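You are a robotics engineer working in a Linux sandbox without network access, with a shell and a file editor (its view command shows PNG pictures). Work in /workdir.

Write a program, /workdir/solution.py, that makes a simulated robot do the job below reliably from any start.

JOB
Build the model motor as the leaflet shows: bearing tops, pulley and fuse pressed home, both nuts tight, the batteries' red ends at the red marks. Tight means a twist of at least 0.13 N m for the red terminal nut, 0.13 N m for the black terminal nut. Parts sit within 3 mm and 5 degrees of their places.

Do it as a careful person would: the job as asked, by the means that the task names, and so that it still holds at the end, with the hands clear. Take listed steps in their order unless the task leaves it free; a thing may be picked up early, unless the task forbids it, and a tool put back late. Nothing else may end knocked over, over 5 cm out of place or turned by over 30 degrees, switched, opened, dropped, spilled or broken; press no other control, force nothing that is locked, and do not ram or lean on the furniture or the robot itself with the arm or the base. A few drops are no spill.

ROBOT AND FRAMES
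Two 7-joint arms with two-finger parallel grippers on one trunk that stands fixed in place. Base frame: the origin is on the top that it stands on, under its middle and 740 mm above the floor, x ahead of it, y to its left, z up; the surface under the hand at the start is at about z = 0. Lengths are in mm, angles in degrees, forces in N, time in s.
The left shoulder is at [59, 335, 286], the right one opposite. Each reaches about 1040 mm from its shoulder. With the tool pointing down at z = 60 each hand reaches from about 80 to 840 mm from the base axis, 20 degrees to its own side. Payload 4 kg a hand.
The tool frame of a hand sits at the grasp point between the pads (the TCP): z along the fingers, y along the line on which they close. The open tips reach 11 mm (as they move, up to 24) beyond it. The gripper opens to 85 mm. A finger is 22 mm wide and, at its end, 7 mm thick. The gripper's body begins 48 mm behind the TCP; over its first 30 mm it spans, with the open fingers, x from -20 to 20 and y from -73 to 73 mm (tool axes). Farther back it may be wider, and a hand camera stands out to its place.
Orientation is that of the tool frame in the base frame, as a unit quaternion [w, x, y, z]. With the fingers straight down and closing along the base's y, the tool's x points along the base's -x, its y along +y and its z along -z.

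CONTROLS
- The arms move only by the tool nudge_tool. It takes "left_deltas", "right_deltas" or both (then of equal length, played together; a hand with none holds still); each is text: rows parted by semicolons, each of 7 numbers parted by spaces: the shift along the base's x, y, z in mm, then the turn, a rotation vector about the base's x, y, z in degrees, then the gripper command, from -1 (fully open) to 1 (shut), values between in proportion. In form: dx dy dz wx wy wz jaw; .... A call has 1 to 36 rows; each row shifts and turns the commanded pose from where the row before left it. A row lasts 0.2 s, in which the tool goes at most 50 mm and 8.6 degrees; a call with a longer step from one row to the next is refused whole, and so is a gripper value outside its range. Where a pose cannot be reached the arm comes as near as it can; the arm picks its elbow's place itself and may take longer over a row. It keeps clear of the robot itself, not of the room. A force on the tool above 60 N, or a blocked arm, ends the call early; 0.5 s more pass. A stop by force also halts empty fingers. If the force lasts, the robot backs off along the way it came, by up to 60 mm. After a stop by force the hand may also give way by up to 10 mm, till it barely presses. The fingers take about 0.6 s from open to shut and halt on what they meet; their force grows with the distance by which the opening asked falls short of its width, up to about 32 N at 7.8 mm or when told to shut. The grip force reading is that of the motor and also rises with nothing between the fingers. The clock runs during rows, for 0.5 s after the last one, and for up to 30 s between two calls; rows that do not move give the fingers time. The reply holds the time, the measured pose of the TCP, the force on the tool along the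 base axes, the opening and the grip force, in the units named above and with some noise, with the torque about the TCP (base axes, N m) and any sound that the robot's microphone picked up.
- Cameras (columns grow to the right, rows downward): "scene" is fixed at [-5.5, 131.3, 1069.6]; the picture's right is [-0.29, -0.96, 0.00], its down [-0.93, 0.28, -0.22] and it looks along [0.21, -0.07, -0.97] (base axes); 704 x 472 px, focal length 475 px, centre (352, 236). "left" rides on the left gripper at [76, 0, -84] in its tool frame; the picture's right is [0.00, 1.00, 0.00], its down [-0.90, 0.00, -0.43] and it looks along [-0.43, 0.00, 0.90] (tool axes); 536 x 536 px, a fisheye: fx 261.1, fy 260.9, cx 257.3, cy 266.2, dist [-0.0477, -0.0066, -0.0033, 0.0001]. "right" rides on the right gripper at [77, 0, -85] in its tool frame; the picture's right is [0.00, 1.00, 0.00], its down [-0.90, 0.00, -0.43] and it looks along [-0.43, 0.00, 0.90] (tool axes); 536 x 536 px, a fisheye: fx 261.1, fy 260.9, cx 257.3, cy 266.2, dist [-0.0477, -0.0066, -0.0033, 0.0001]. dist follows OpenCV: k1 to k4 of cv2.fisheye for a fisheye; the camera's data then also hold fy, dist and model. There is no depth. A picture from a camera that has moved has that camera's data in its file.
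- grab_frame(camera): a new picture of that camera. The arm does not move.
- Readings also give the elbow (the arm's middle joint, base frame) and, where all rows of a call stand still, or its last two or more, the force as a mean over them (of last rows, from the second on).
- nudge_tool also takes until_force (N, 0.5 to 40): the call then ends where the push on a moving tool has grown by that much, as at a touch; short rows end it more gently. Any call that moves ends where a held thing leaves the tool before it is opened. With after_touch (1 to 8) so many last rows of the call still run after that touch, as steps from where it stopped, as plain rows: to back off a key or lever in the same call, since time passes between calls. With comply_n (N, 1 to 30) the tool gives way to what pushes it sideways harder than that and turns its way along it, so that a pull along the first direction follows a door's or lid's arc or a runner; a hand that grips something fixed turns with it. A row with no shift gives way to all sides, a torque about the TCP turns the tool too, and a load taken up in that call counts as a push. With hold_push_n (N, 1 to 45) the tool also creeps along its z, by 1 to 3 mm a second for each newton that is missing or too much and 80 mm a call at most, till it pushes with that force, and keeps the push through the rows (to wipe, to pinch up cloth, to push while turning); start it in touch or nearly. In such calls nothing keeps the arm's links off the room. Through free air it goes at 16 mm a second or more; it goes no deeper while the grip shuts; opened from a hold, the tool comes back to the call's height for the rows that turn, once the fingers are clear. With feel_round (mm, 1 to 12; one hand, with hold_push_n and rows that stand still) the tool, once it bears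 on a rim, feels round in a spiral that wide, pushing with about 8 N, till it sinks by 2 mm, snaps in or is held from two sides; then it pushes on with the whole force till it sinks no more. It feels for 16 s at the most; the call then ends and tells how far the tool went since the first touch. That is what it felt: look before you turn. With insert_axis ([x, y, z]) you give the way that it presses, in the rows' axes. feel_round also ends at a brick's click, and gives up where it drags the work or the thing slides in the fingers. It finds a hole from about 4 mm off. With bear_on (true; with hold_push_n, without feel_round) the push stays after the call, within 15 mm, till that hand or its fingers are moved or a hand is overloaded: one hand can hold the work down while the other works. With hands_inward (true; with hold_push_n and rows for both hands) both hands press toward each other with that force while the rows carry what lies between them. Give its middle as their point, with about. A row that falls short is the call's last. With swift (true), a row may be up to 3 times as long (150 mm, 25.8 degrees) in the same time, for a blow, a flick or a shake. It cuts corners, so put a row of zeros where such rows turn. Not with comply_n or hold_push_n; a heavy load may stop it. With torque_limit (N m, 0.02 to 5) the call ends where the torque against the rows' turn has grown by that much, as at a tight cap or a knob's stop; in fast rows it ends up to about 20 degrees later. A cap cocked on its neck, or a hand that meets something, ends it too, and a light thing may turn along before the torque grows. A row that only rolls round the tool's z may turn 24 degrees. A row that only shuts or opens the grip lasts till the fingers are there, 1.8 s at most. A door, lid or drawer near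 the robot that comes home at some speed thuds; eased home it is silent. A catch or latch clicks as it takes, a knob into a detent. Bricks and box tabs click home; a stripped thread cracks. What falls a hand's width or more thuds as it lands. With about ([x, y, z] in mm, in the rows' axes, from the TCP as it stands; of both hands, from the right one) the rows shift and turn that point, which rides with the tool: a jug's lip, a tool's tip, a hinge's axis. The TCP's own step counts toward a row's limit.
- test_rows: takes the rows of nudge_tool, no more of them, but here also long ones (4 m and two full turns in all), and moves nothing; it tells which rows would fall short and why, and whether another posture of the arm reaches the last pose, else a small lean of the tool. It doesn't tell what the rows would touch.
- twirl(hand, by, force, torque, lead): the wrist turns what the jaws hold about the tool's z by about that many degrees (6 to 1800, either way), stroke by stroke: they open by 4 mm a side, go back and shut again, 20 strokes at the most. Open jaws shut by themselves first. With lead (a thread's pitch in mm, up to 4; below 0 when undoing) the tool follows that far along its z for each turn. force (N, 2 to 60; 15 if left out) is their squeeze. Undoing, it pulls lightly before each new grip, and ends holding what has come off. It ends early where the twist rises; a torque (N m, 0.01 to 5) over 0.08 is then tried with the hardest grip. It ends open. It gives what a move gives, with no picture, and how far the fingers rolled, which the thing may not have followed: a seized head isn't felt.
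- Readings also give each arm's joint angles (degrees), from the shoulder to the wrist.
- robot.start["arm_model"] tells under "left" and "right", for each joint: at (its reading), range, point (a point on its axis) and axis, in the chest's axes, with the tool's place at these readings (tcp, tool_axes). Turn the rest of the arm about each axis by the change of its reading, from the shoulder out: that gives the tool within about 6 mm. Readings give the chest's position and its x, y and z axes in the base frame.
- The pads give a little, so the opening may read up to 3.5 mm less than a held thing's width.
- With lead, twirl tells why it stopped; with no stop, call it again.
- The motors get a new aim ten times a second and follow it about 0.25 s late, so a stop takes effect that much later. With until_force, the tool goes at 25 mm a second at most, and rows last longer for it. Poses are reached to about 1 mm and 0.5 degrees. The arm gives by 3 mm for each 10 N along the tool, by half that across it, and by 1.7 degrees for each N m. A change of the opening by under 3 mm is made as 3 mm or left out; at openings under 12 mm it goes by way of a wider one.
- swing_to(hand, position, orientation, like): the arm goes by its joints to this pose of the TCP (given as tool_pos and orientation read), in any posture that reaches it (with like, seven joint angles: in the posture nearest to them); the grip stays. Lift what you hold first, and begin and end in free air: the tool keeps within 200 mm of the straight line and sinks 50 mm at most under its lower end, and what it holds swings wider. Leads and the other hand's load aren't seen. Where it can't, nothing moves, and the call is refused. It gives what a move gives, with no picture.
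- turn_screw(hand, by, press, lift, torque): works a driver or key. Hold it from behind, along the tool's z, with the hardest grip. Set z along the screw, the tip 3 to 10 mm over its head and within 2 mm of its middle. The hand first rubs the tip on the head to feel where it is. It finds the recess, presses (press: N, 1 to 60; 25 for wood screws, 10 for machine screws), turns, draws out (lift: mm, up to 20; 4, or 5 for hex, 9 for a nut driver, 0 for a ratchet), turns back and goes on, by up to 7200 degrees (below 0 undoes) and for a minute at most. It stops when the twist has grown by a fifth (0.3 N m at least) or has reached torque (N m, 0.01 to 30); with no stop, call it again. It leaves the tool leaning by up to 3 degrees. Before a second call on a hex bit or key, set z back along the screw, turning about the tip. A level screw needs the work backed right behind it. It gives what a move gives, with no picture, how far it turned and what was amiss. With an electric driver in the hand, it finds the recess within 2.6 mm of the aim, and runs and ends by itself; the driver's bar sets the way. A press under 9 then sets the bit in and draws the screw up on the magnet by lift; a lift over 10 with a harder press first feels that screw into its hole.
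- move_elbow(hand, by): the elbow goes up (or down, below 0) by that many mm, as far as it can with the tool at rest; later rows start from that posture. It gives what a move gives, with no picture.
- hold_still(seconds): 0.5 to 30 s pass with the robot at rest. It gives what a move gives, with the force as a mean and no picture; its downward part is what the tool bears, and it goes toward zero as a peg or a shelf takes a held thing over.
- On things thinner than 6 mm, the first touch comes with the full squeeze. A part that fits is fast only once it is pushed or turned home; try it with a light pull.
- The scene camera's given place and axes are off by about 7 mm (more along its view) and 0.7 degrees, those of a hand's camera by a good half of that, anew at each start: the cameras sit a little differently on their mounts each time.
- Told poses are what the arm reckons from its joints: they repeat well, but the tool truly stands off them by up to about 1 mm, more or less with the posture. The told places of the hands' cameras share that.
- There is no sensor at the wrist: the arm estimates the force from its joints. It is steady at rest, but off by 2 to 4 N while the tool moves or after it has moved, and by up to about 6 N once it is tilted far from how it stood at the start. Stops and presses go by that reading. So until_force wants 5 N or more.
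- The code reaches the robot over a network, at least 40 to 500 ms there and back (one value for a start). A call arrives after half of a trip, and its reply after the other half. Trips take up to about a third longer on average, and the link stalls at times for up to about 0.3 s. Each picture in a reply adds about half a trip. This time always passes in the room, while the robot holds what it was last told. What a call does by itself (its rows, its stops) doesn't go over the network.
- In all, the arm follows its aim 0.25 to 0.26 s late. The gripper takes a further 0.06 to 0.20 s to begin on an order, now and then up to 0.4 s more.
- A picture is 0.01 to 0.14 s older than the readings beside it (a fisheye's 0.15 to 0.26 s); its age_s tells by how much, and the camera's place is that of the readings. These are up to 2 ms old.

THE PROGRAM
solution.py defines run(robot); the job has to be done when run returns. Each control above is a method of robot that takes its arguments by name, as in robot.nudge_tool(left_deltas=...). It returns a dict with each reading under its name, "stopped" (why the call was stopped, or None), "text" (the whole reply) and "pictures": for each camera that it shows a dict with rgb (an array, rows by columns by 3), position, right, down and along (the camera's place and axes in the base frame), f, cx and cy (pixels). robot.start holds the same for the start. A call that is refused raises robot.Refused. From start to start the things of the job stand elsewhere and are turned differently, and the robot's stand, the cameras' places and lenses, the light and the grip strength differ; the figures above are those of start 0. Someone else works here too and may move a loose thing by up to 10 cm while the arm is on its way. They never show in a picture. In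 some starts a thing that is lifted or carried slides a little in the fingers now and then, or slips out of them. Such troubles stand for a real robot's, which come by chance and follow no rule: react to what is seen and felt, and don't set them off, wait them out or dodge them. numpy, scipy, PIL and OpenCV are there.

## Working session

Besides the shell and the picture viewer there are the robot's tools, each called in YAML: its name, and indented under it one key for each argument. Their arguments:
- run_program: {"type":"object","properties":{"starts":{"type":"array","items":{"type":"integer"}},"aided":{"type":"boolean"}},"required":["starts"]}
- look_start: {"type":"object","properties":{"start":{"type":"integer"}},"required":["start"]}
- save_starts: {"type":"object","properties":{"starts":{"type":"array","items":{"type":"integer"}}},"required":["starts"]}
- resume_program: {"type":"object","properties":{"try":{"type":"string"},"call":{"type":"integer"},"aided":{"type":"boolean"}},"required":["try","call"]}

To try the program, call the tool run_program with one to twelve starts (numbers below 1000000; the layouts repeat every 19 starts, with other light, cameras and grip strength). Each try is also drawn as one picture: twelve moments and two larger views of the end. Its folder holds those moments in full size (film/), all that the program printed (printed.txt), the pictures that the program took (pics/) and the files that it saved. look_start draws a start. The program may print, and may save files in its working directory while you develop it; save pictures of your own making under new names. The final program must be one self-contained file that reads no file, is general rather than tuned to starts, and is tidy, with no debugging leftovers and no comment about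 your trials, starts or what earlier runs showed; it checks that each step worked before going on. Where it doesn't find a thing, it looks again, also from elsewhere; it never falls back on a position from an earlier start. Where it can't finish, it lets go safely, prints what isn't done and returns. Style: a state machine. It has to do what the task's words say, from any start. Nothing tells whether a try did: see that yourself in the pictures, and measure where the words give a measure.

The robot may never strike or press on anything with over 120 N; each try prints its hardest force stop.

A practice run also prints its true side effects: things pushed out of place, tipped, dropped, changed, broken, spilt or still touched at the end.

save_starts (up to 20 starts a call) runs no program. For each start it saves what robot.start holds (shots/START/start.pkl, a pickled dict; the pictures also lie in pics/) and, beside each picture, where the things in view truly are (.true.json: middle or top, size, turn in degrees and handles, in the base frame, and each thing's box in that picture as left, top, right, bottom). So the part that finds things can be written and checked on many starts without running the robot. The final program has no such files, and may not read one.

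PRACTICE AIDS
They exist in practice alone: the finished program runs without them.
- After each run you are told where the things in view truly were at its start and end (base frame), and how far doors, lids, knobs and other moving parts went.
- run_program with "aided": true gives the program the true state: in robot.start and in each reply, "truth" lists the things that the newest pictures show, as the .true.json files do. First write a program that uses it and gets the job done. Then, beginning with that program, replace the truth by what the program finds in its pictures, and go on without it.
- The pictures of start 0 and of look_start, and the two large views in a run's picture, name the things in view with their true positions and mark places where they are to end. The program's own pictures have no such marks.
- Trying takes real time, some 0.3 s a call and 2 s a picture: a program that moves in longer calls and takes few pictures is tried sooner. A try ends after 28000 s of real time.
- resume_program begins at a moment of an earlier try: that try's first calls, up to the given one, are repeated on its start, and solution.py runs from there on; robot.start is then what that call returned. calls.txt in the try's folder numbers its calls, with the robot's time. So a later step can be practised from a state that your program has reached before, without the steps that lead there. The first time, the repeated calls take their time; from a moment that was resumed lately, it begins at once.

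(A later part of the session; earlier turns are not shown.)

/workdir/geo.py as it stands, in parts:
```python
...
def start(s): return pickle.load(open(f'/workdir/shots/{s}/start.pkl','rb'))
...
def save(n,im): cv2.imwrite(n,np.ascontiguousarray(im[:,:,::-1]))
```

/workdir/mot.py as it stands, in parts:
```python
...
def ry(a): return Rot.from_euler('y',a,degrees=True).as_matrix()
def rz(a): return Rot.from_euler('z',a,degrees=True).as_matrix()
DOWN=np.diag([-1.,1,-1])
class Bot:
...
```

View /workdir/tmp/leaf215.png

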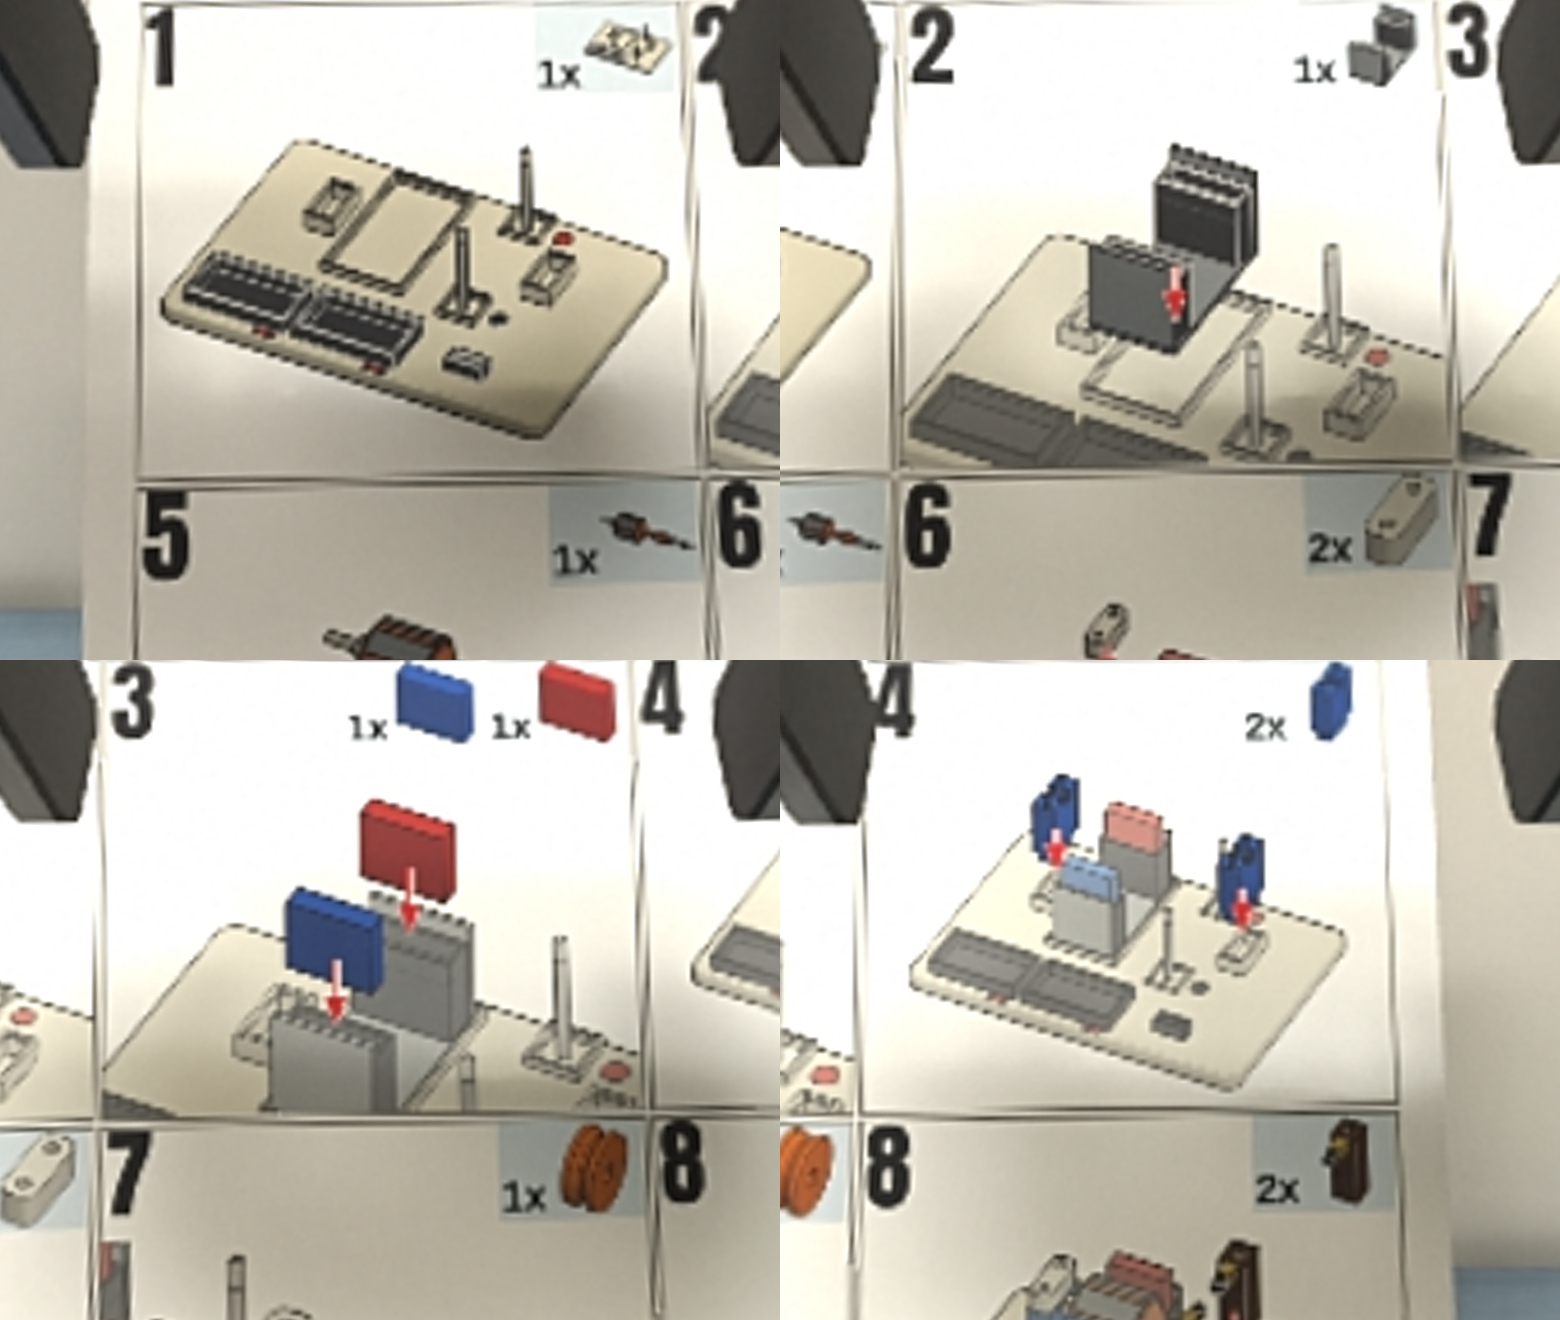

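View /workdir/tmp/leaf135.png

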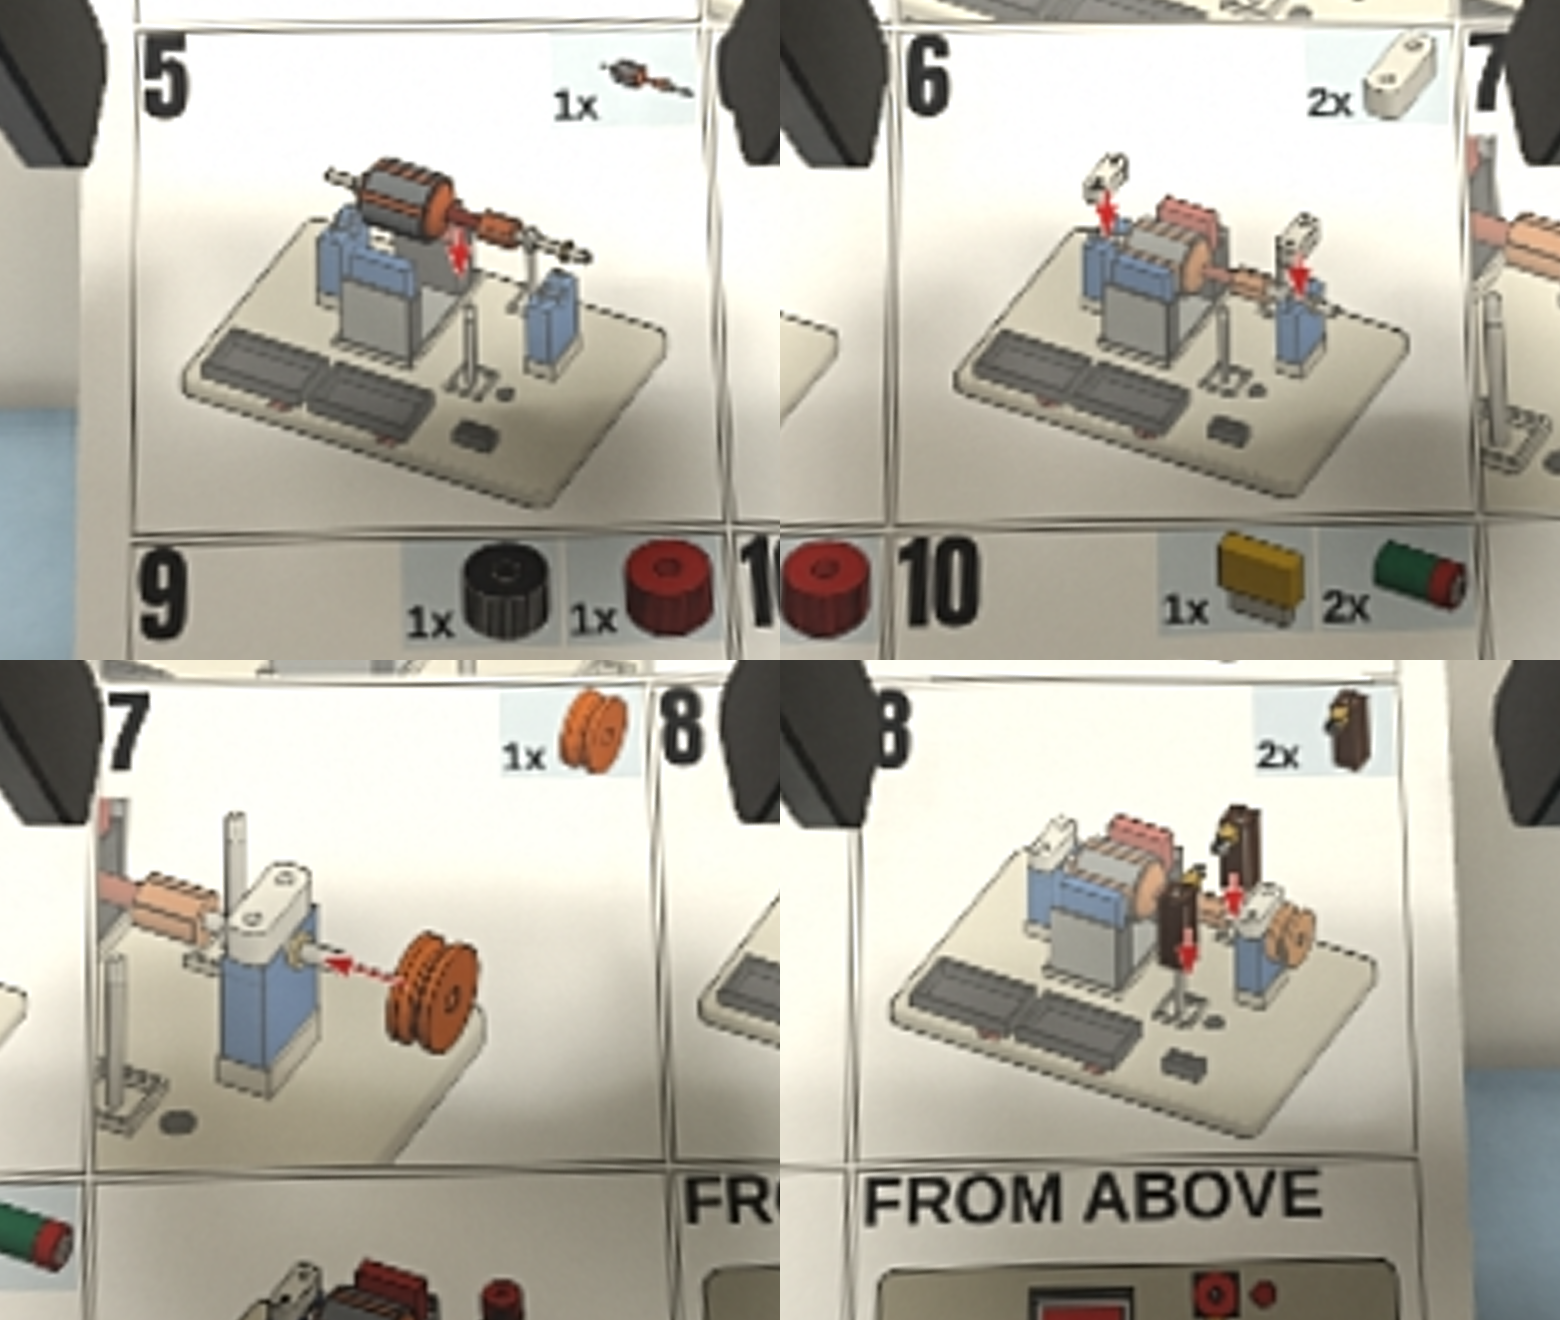

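View /workdir/tmp/leaf70.png

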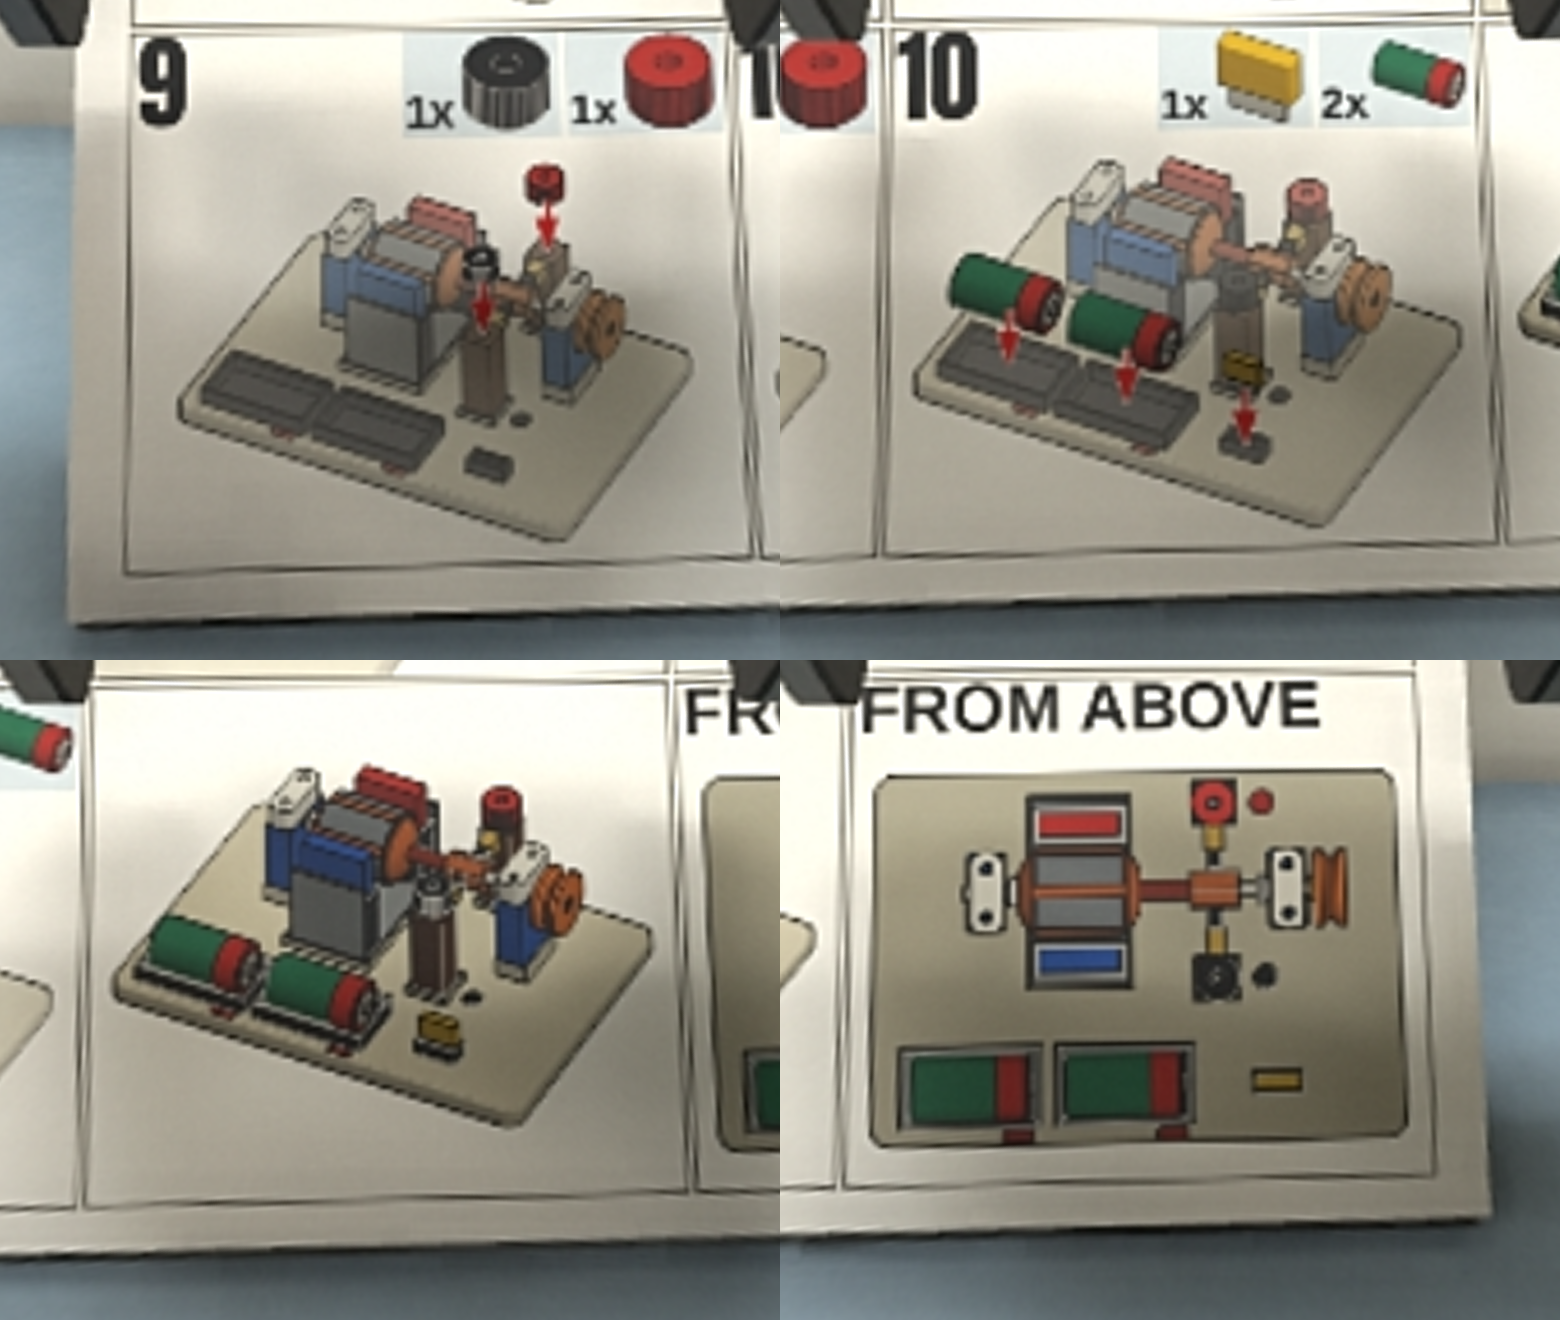

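View /workdir/runs/004_start1/film.png

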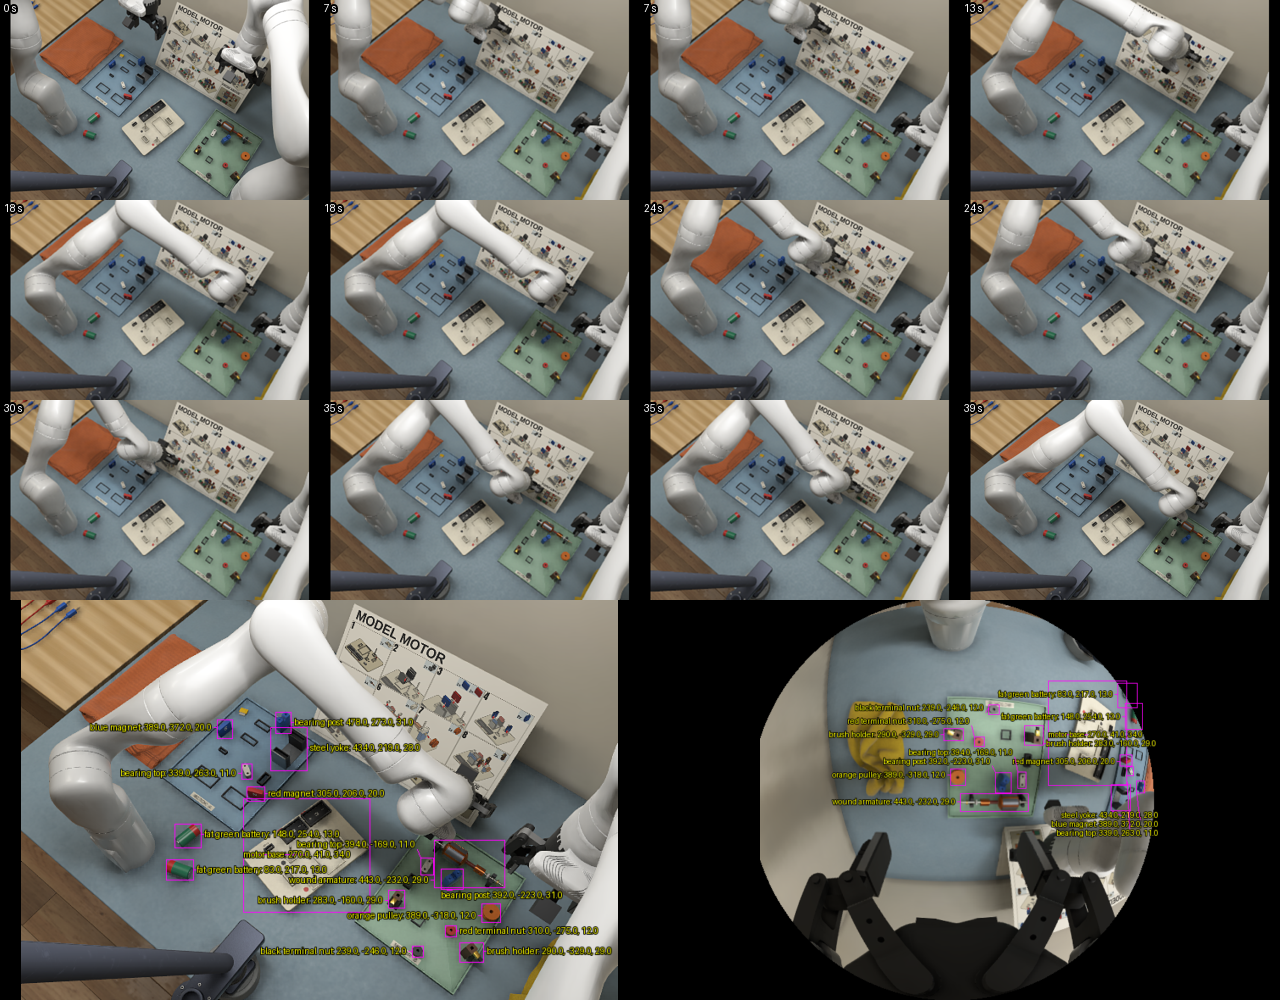

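```bash
cd /workdir; ls runs/004_start1/film; python3 -c "
import cv2,glob
for f in sorted(glob.glob('runs/004_start1/film/*'))[:20]:
    im=cv2.imread(f); print(f, None if im is None else im.shape)
"; grep -l fuse shots/*/pics/*.true.json; cat shots/*/pics/*.true.json | grep -o '"name": "[a-z ]*"' | sort | uniq -c; cat shots/*/pics/*.true.json | grep -o '"[a-z_]*":' | sort | uniq -c
```

```text
00_0s.png
01_7s.png
02_7s.png
03_13s.png
04_18s.png
05_18s.png
06_24s.png
07_24s.png
08_30s.png
09_35s.png
10_35s.png
11_39s.png
runs/004_start1/film/00_0s.png (400, 640, 3)
runs/004_start1/film/01_7s.png (400, 640, 3)
runs/004_start1/film/02_7s.png (400, 640, 3)
runs/004_start1/film/03_13s.png (400, 640, 3)
runs/004_start1/film/04_18s.png (400, 640, 3)
runs/004_start1/film/05_18s.png (400, 640, 3)
runs/004_start1/film/06_24s.png (400, 640, 3)
runs/004_start1/film/07_24s.png (400, 640, 3)
runs/004_start1/film/08_30s.png (400, 640, 3)
runs/004_start1/film/09_35s.png (400, 640, 3)
runs/004_start1/film/10_35s.png (400, 640, 3)
runs/004_start1/film/11_39s.png (400, 640, 3)
    114 "name": "bearing post"
    114 "name": "bearing top"
     57 "name": "black terminal nut"
     57 "name": "blue magnet"
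    114 "name": "brush holder"
    114 "name": "fat green battery"
     57 "name": "motor base"
     57 "name": "orange pulley"
     57 "name": "red magnet"
     57 "name": "red terminal nut"
     57 "name": "steel yoke"
     57 "name": "wound armature"
    869 "box":
    912 "centre":
    912 "foot_top_z":
    912 "name":
    912 "size":
     57 "things":
    912 "tilt":
     57 "time_s":
    912 "yaw":
```

```bash
cd /workdir; python3 -c "
from geo import *
ims=[]
for s in range(19):
    d=start(s)
    for c in ('left','right'):
        p=d['pictures'][c]
        im=p['rgb'][20:300,100:440].copy(); cv2.putText(im,f'{s}{c[0]}',(5,20),0,0.6,(255,0,0),2); ims.append(im)
        print(s,c,p['f'],p['fy'],p['cx'],p['cy'],p['dist'],p['age_s'])
ims+= [ims[0]*0]*2
for k in range(2):
    save(f'tmp/hands{k}.jpg',np.vstack([np.hstack(ims[k*20+i*5:k*20+i*5+5]) for i in range(4)]))
" | head -8
```

```text
0 left 261.1 260.9 257.3 266.2 [-0.0477 -0.0066 -0.0033  0.0001] 0.231
0 right 261.1 260.9 257.3 266.2 [-0.0477 -0.0066 -0.0033  0.0001] 0.204
1 left 261.1 260.9 257.3 266.2 [-0.0477 -0.0066 -0.0033  0.0001] 0.208
1 right 261.1 260.9 257.3 266.2 [-0.0477 -0.0066 -0.0033  0.0001] 0.231
2 left 261.1 260.9 257.3 266.2 [-0.0477 -0.0066 -0.0033  0.0001] 0.237
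2 right 261.1 260.9 257.3 266.2 [-0.0477 -0.0066 -0.0033  0.0001] 0.194
3 left 261.1 260.9 257.3 266.2 [-0.0477 -0.0066 -0.0033  0.0001] 0.225
3 right 261.1 260.9 257.3 266.2 [-0.0477 -0.0066 -0.0033  0.0001] 0.208
```

View /workdir/tmp/hands0.jpg

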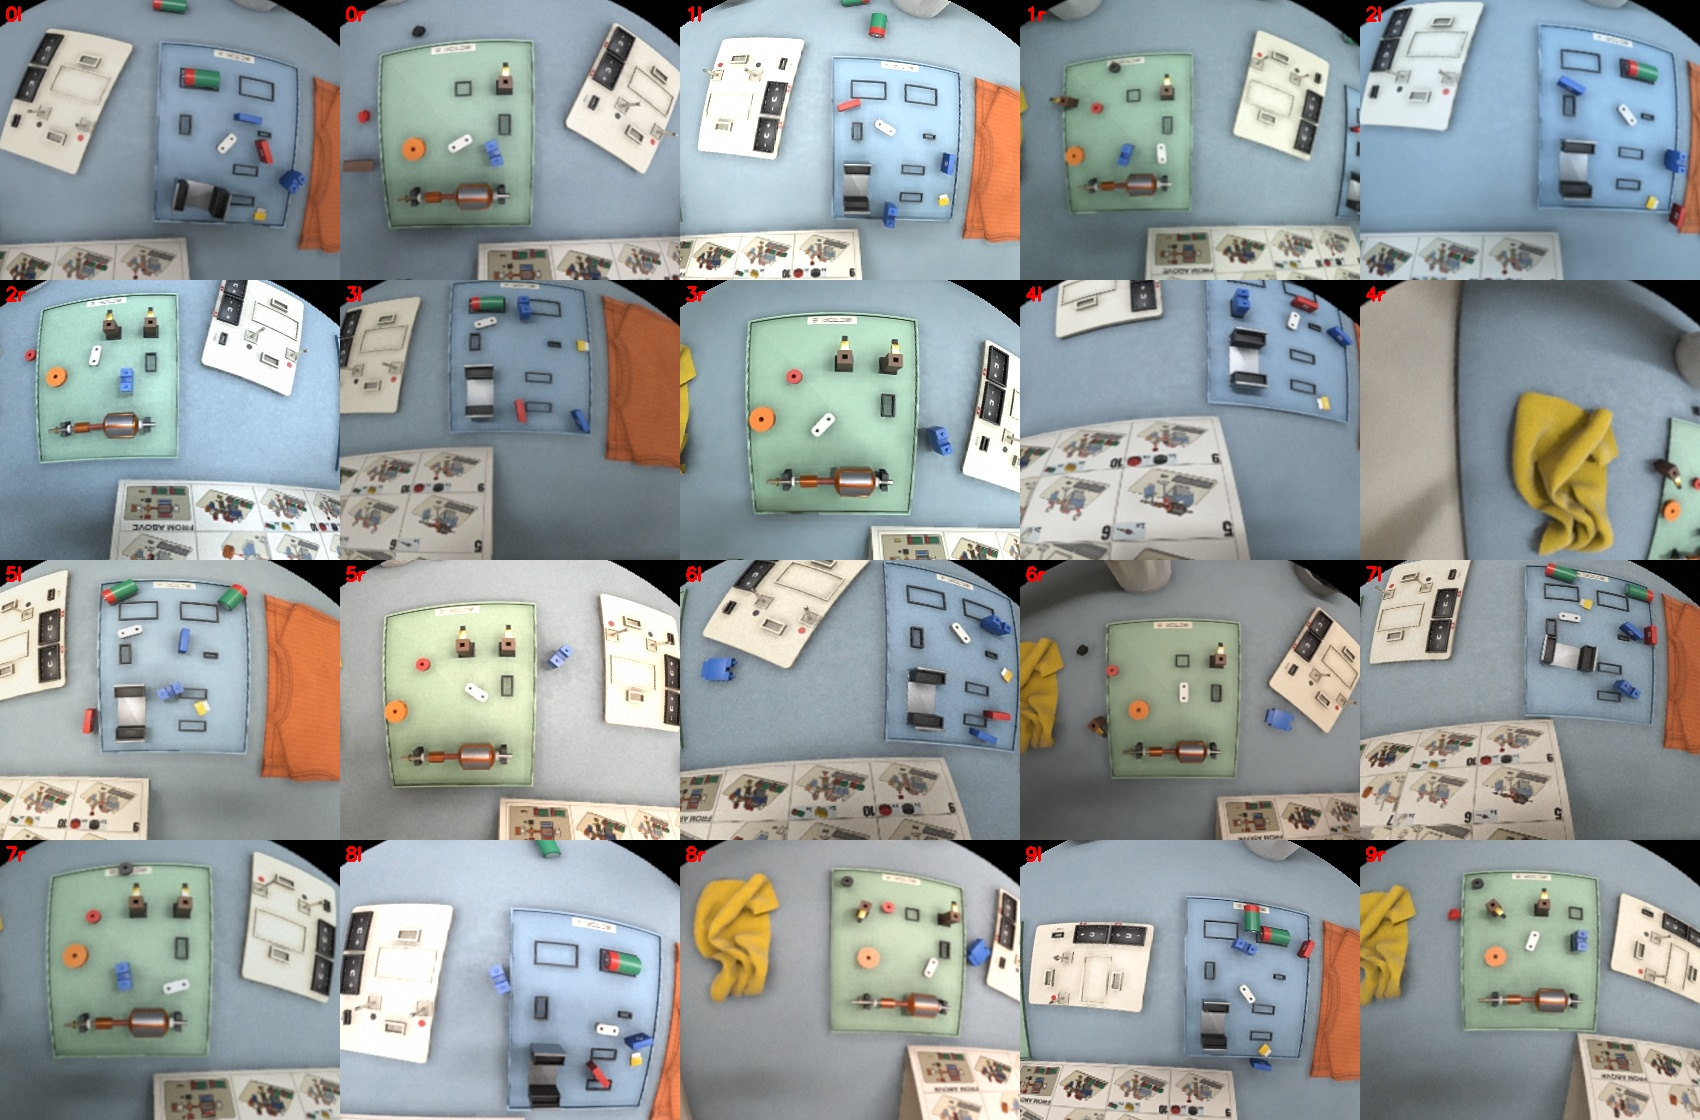

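View /workdir/tmp/hands1.jpg

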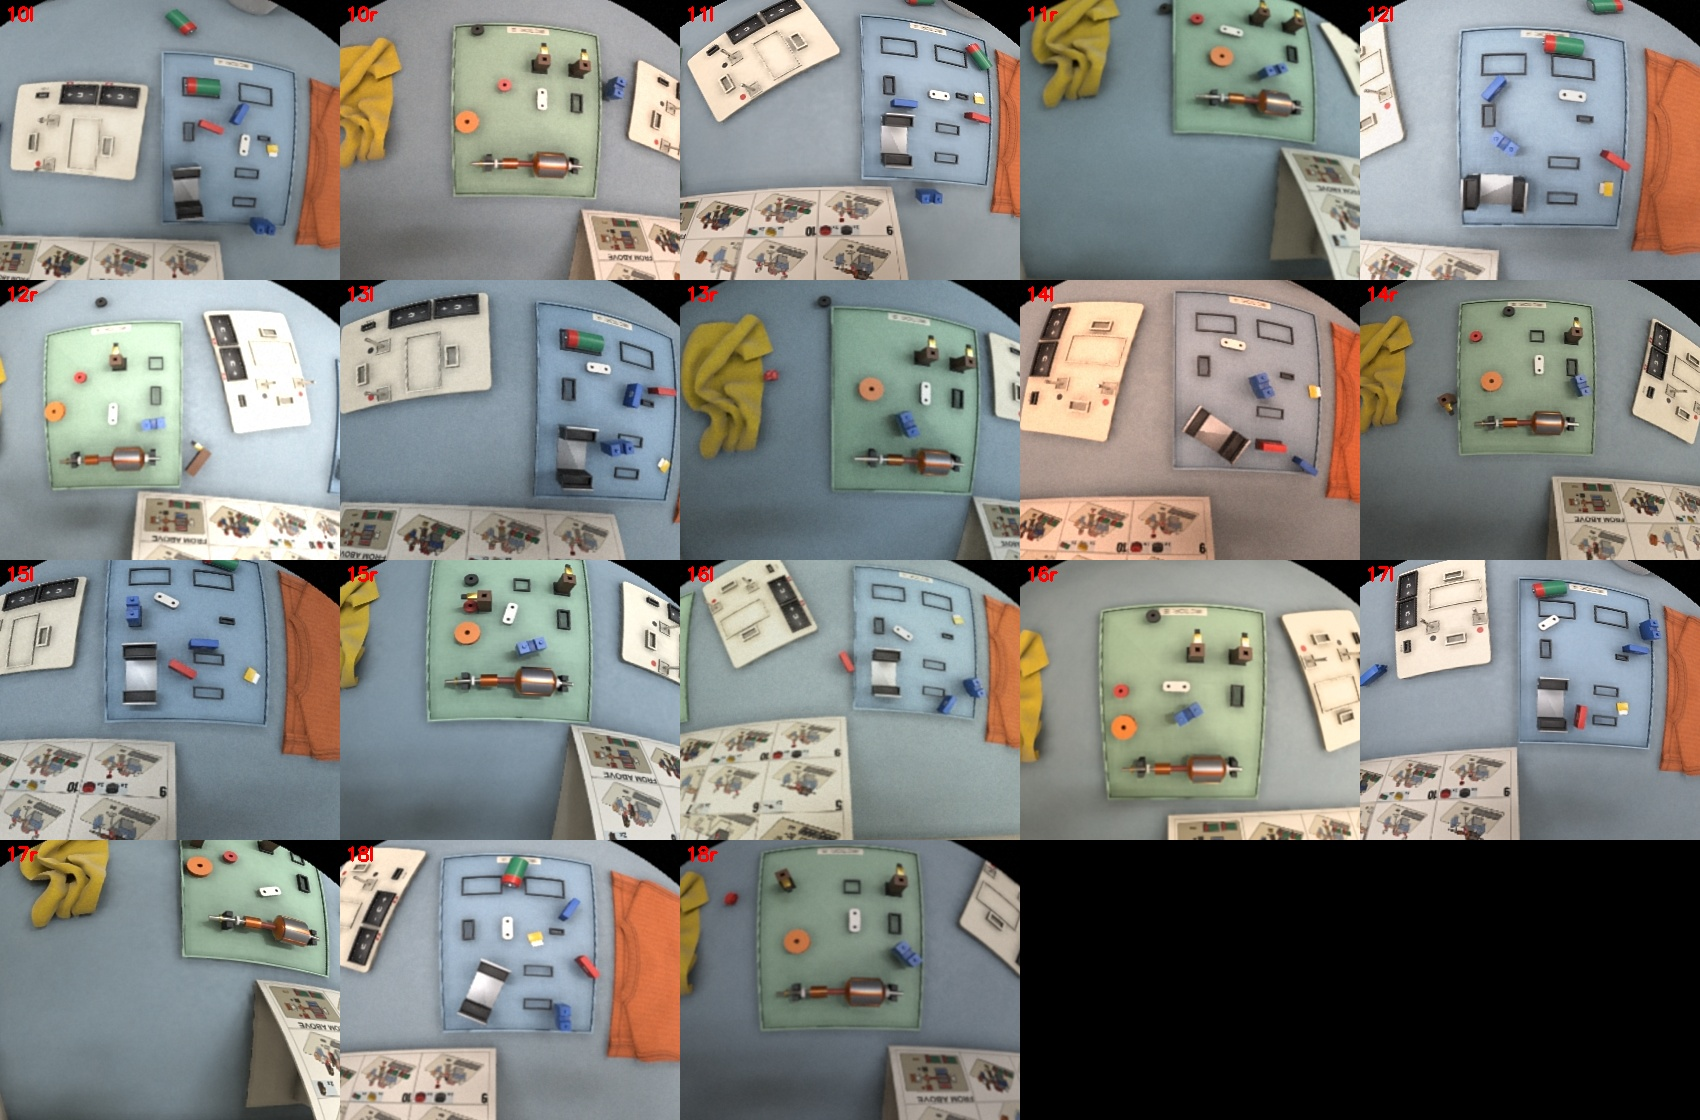

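```bash
cd /workdir; cat > solution.py <<'EOF'
import sys,os
sys.path.insert(0,'/workdir')
from mot import *
CAM=np.array([76,0,-84.])
def run(robot):
    b=Bot(robot)
    yaw={'left':0,'right':0}
    def go(h,p,psi,tilt=0):
        # walk the yaw in steps so the wrist turns the intended way
        p0=b.cmd[h][0]; n=int(abs(psi-yaw[h])//90)+1; y0=yaw[h]
        for i in range(1,n+1):
            b.go(h,p0+(np.array(p)-p0)*i/n,rz(y0+(psi-y0)*i/n)@ry(-tilt)@DOWN)
        yaw[h]=psi
    def snap(h,name):
        r=robot.hold_still(seconds=0.5); p=robot.grab_frame(camera=h)['pictures'][h]
        p['tcp']=np.array(r[h+'_tool_pos']);p['q']=r[h+'_orientation'];p['j']=r[h+'_joint angles'];p['hand']=h
        pickle.dump(p,open(name+'.pkl','wb'))
    def view(h,T,psi,ang,camz,name,tilt=0):
        R=rz(psi)@ry(-tilt)@DOWN
        cam=np.array([T[0],T[1],camz])-rz(psi)@np.array([np.tan(np.radians(ang))*(camz-T[2]),0,0])
        go(h,cam-R@CAM,psi,tilt); snap(h,name)
    go('right',[380,-420,250],0)
    go('left',[330,50,200],0)
    B=[218,10,12]
    for i,psi in enumerate((0,45,90,135,180,225,270)):
        view('left',B,psi,15,175,f'baseL{i}')
    go('left',[300,150,200],90)
    for i,(dx,dy) in enumerate(((-60,-40),(60,-40),(60,40),(-60,40))):
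        view('left',[B[0]+dx,B[1]+dy,12],90,0,170,f'baseLt{i}')
    view('left',B,90,50,120,'baseLo0',tilt=25)
    view('left',B,0,45,120,'baseLo1',tilt=25)
    go('left',[300,200,200],0)
    for n,T in dict(yoke=(383,178,25),redm=(400,221,20),bluem=(281,309,20),post=(242,331,30),top=(254,174,10),fuse=(385,290,5),bat=(191,175,18)).items():
        for i,(psi,ang) in enumerate(((0,0),(0,35),(90,35),(180,35))):
            view('left',T,psi,ang,160,f'{n}{i}')
    go('left',[380,380,250],0)
    go('right',[330,-50,200],0)
    for i,psi in enumerate((0,-60,-120,-180,-240)):
        view('right',B,psi,15,175,f'baseR{i}')
    go('right',[300,-150,200],-90)
    for n,T in dict(arm=(393,-282,29),lpost=(313,-105,16),hold=(234,-265,29),pul=(311,-367,12),rnut=(286,-325,12)).items():
        for i,(psi,ang) in enumerate(((0,0),(0,35),(-90,35),(-180,35))):
            view('right',T,psi,ang,160,f'{n}{i}')
EOF
time true
```

```text
real	0m0.000s
user	0m0.000s
sys	0m0.000s
```

run_program:
  starts: [17]

```text
start 17: the program ran to its end; ended at 283 s after 256 calls; force stops 0; side effects: none; picture: runs/005_start17/film.png
truly, at the start (base frame, mm): motor base middle [218.0, 10.0, 34.0], turned 4.0 degrees; steel yoke middle [383.0, 178.0, 28.0], turned -90.0 degrees; red magnet middle [400.0, 221.0, 20.0], turned -7.0 degrees; blue magnet middle [281.0, 309.0, 20.0], turned 92.0 degrees; bearing post middle [242.0, 331.0, 31.0], turned 100.0 degrees; bearing post middle [313.0, -105.0, 16.0], turned 25.0 degrees; wound armature middle [393.0, -282.0, 29.0], turned -98.0 degrees; brush holder middle [253.0, -364.0, 29.0], turned -107.0 degrees; brush holder middle [234.0, -265.0, 29.0], turned -90.0 degrees; fat green battery middle [191.0, 175.0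, 18.0], turned -74.0 degrees; fat green battery middle [72.0, 189.0, 13.0], turned -57.0 degrees; bearing top middle [254.0, 174.0, 11.0], turned 39.0 degrees; bearing top middle [334.0, -272.0, 11.0], turned -159.0 degrees; orange pulley middle [311.0, -367.0, 12.0], turned -95.0 degrees; red terminal nut middle [286.0, -325.0, 12.0], turned 89.0 degrees; black terminal nut middle [197.0, -299.0, 12.0], turned -23.0 degrees
truly, at the end (base frame, mm): motor base middle [226.0, -7.0, 34.0], turned -4.0 degrees; steel yoke middle [383.0, 178.0, 28.0], turned -90.0 degrees; red magnet middle [400.0, 221.0, 20.0], turned -7.0 degrees; blue magnet middle [281.0, 309.0, 20.0], turned 92.0 degrees; bearing post middle [242.0, 331.0, 31.0], turned 100.0 degrees; bearing post middle [314.0, -112.0, 16.0], turned 32.0 degrees; wound armature middle [393.0, -282.0, 29.0], turned -98.0 degrees; brush holder middle [253.0, -364.0, 29.0], turned -107.0 degrees; brush holder middle [234.0, -265.0, 29.0], turned -90.0 degrees; fat green battery middle [191.0, 175.0, 18.0], turned -74.0 degrees; fat green battery middle [72.0, 189.0, 13.0], turned -57.0 degrees; bearing top middle [254.0, 174.0, 11.0], turned 39.0 degrees; bearing top middle [334.0, -272.0, 11.0], turned -159.0 degrees; orange pulley middle [311.0, -367.0, 12.0], turned -95.0 degrees; red terminal nut middle [286.0, -325.0, 12.0], turned 89.0 degrees; black terminal nut middle [197.0, -299.0, 12.0], turned -23.0 degrees
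off 4.565995639909823
off 4.645558151154497
off 17.877505828569024
off 47.72959895908882
off 12.268918324648336
off 27.13658304362437
off 5.341734843822751
off 9.986745641494672
off 33.091478005785646
off 47.79751877420707
off 51.911711124011454
off 79.31277250929332
off 95.88430313744499
off 90.7122111120544
off 81.22656585132722
off 158.17983436582554
off 6.184374600543853
off 10.947852836013668
off 23.38104979235249
off 55.86238050383779
off 106.19346600531604
off 4.311064233448414
off 22.4760968924611
off 19.57456277298026
off 40.41041614879875
off 54.3045936260358
off 62.83180317202219
off 23.24128527161904
off 44.50643831856038
off 12.897855818703794
off 26.346842578831346
off 14.197065424469473
off 14.291535135119705
off 33.83337763006158
off 18.461882653486693
off 33.133733864672045
off 14.528704968252205
off 6.391768824578034
off 21.073890338471134
```

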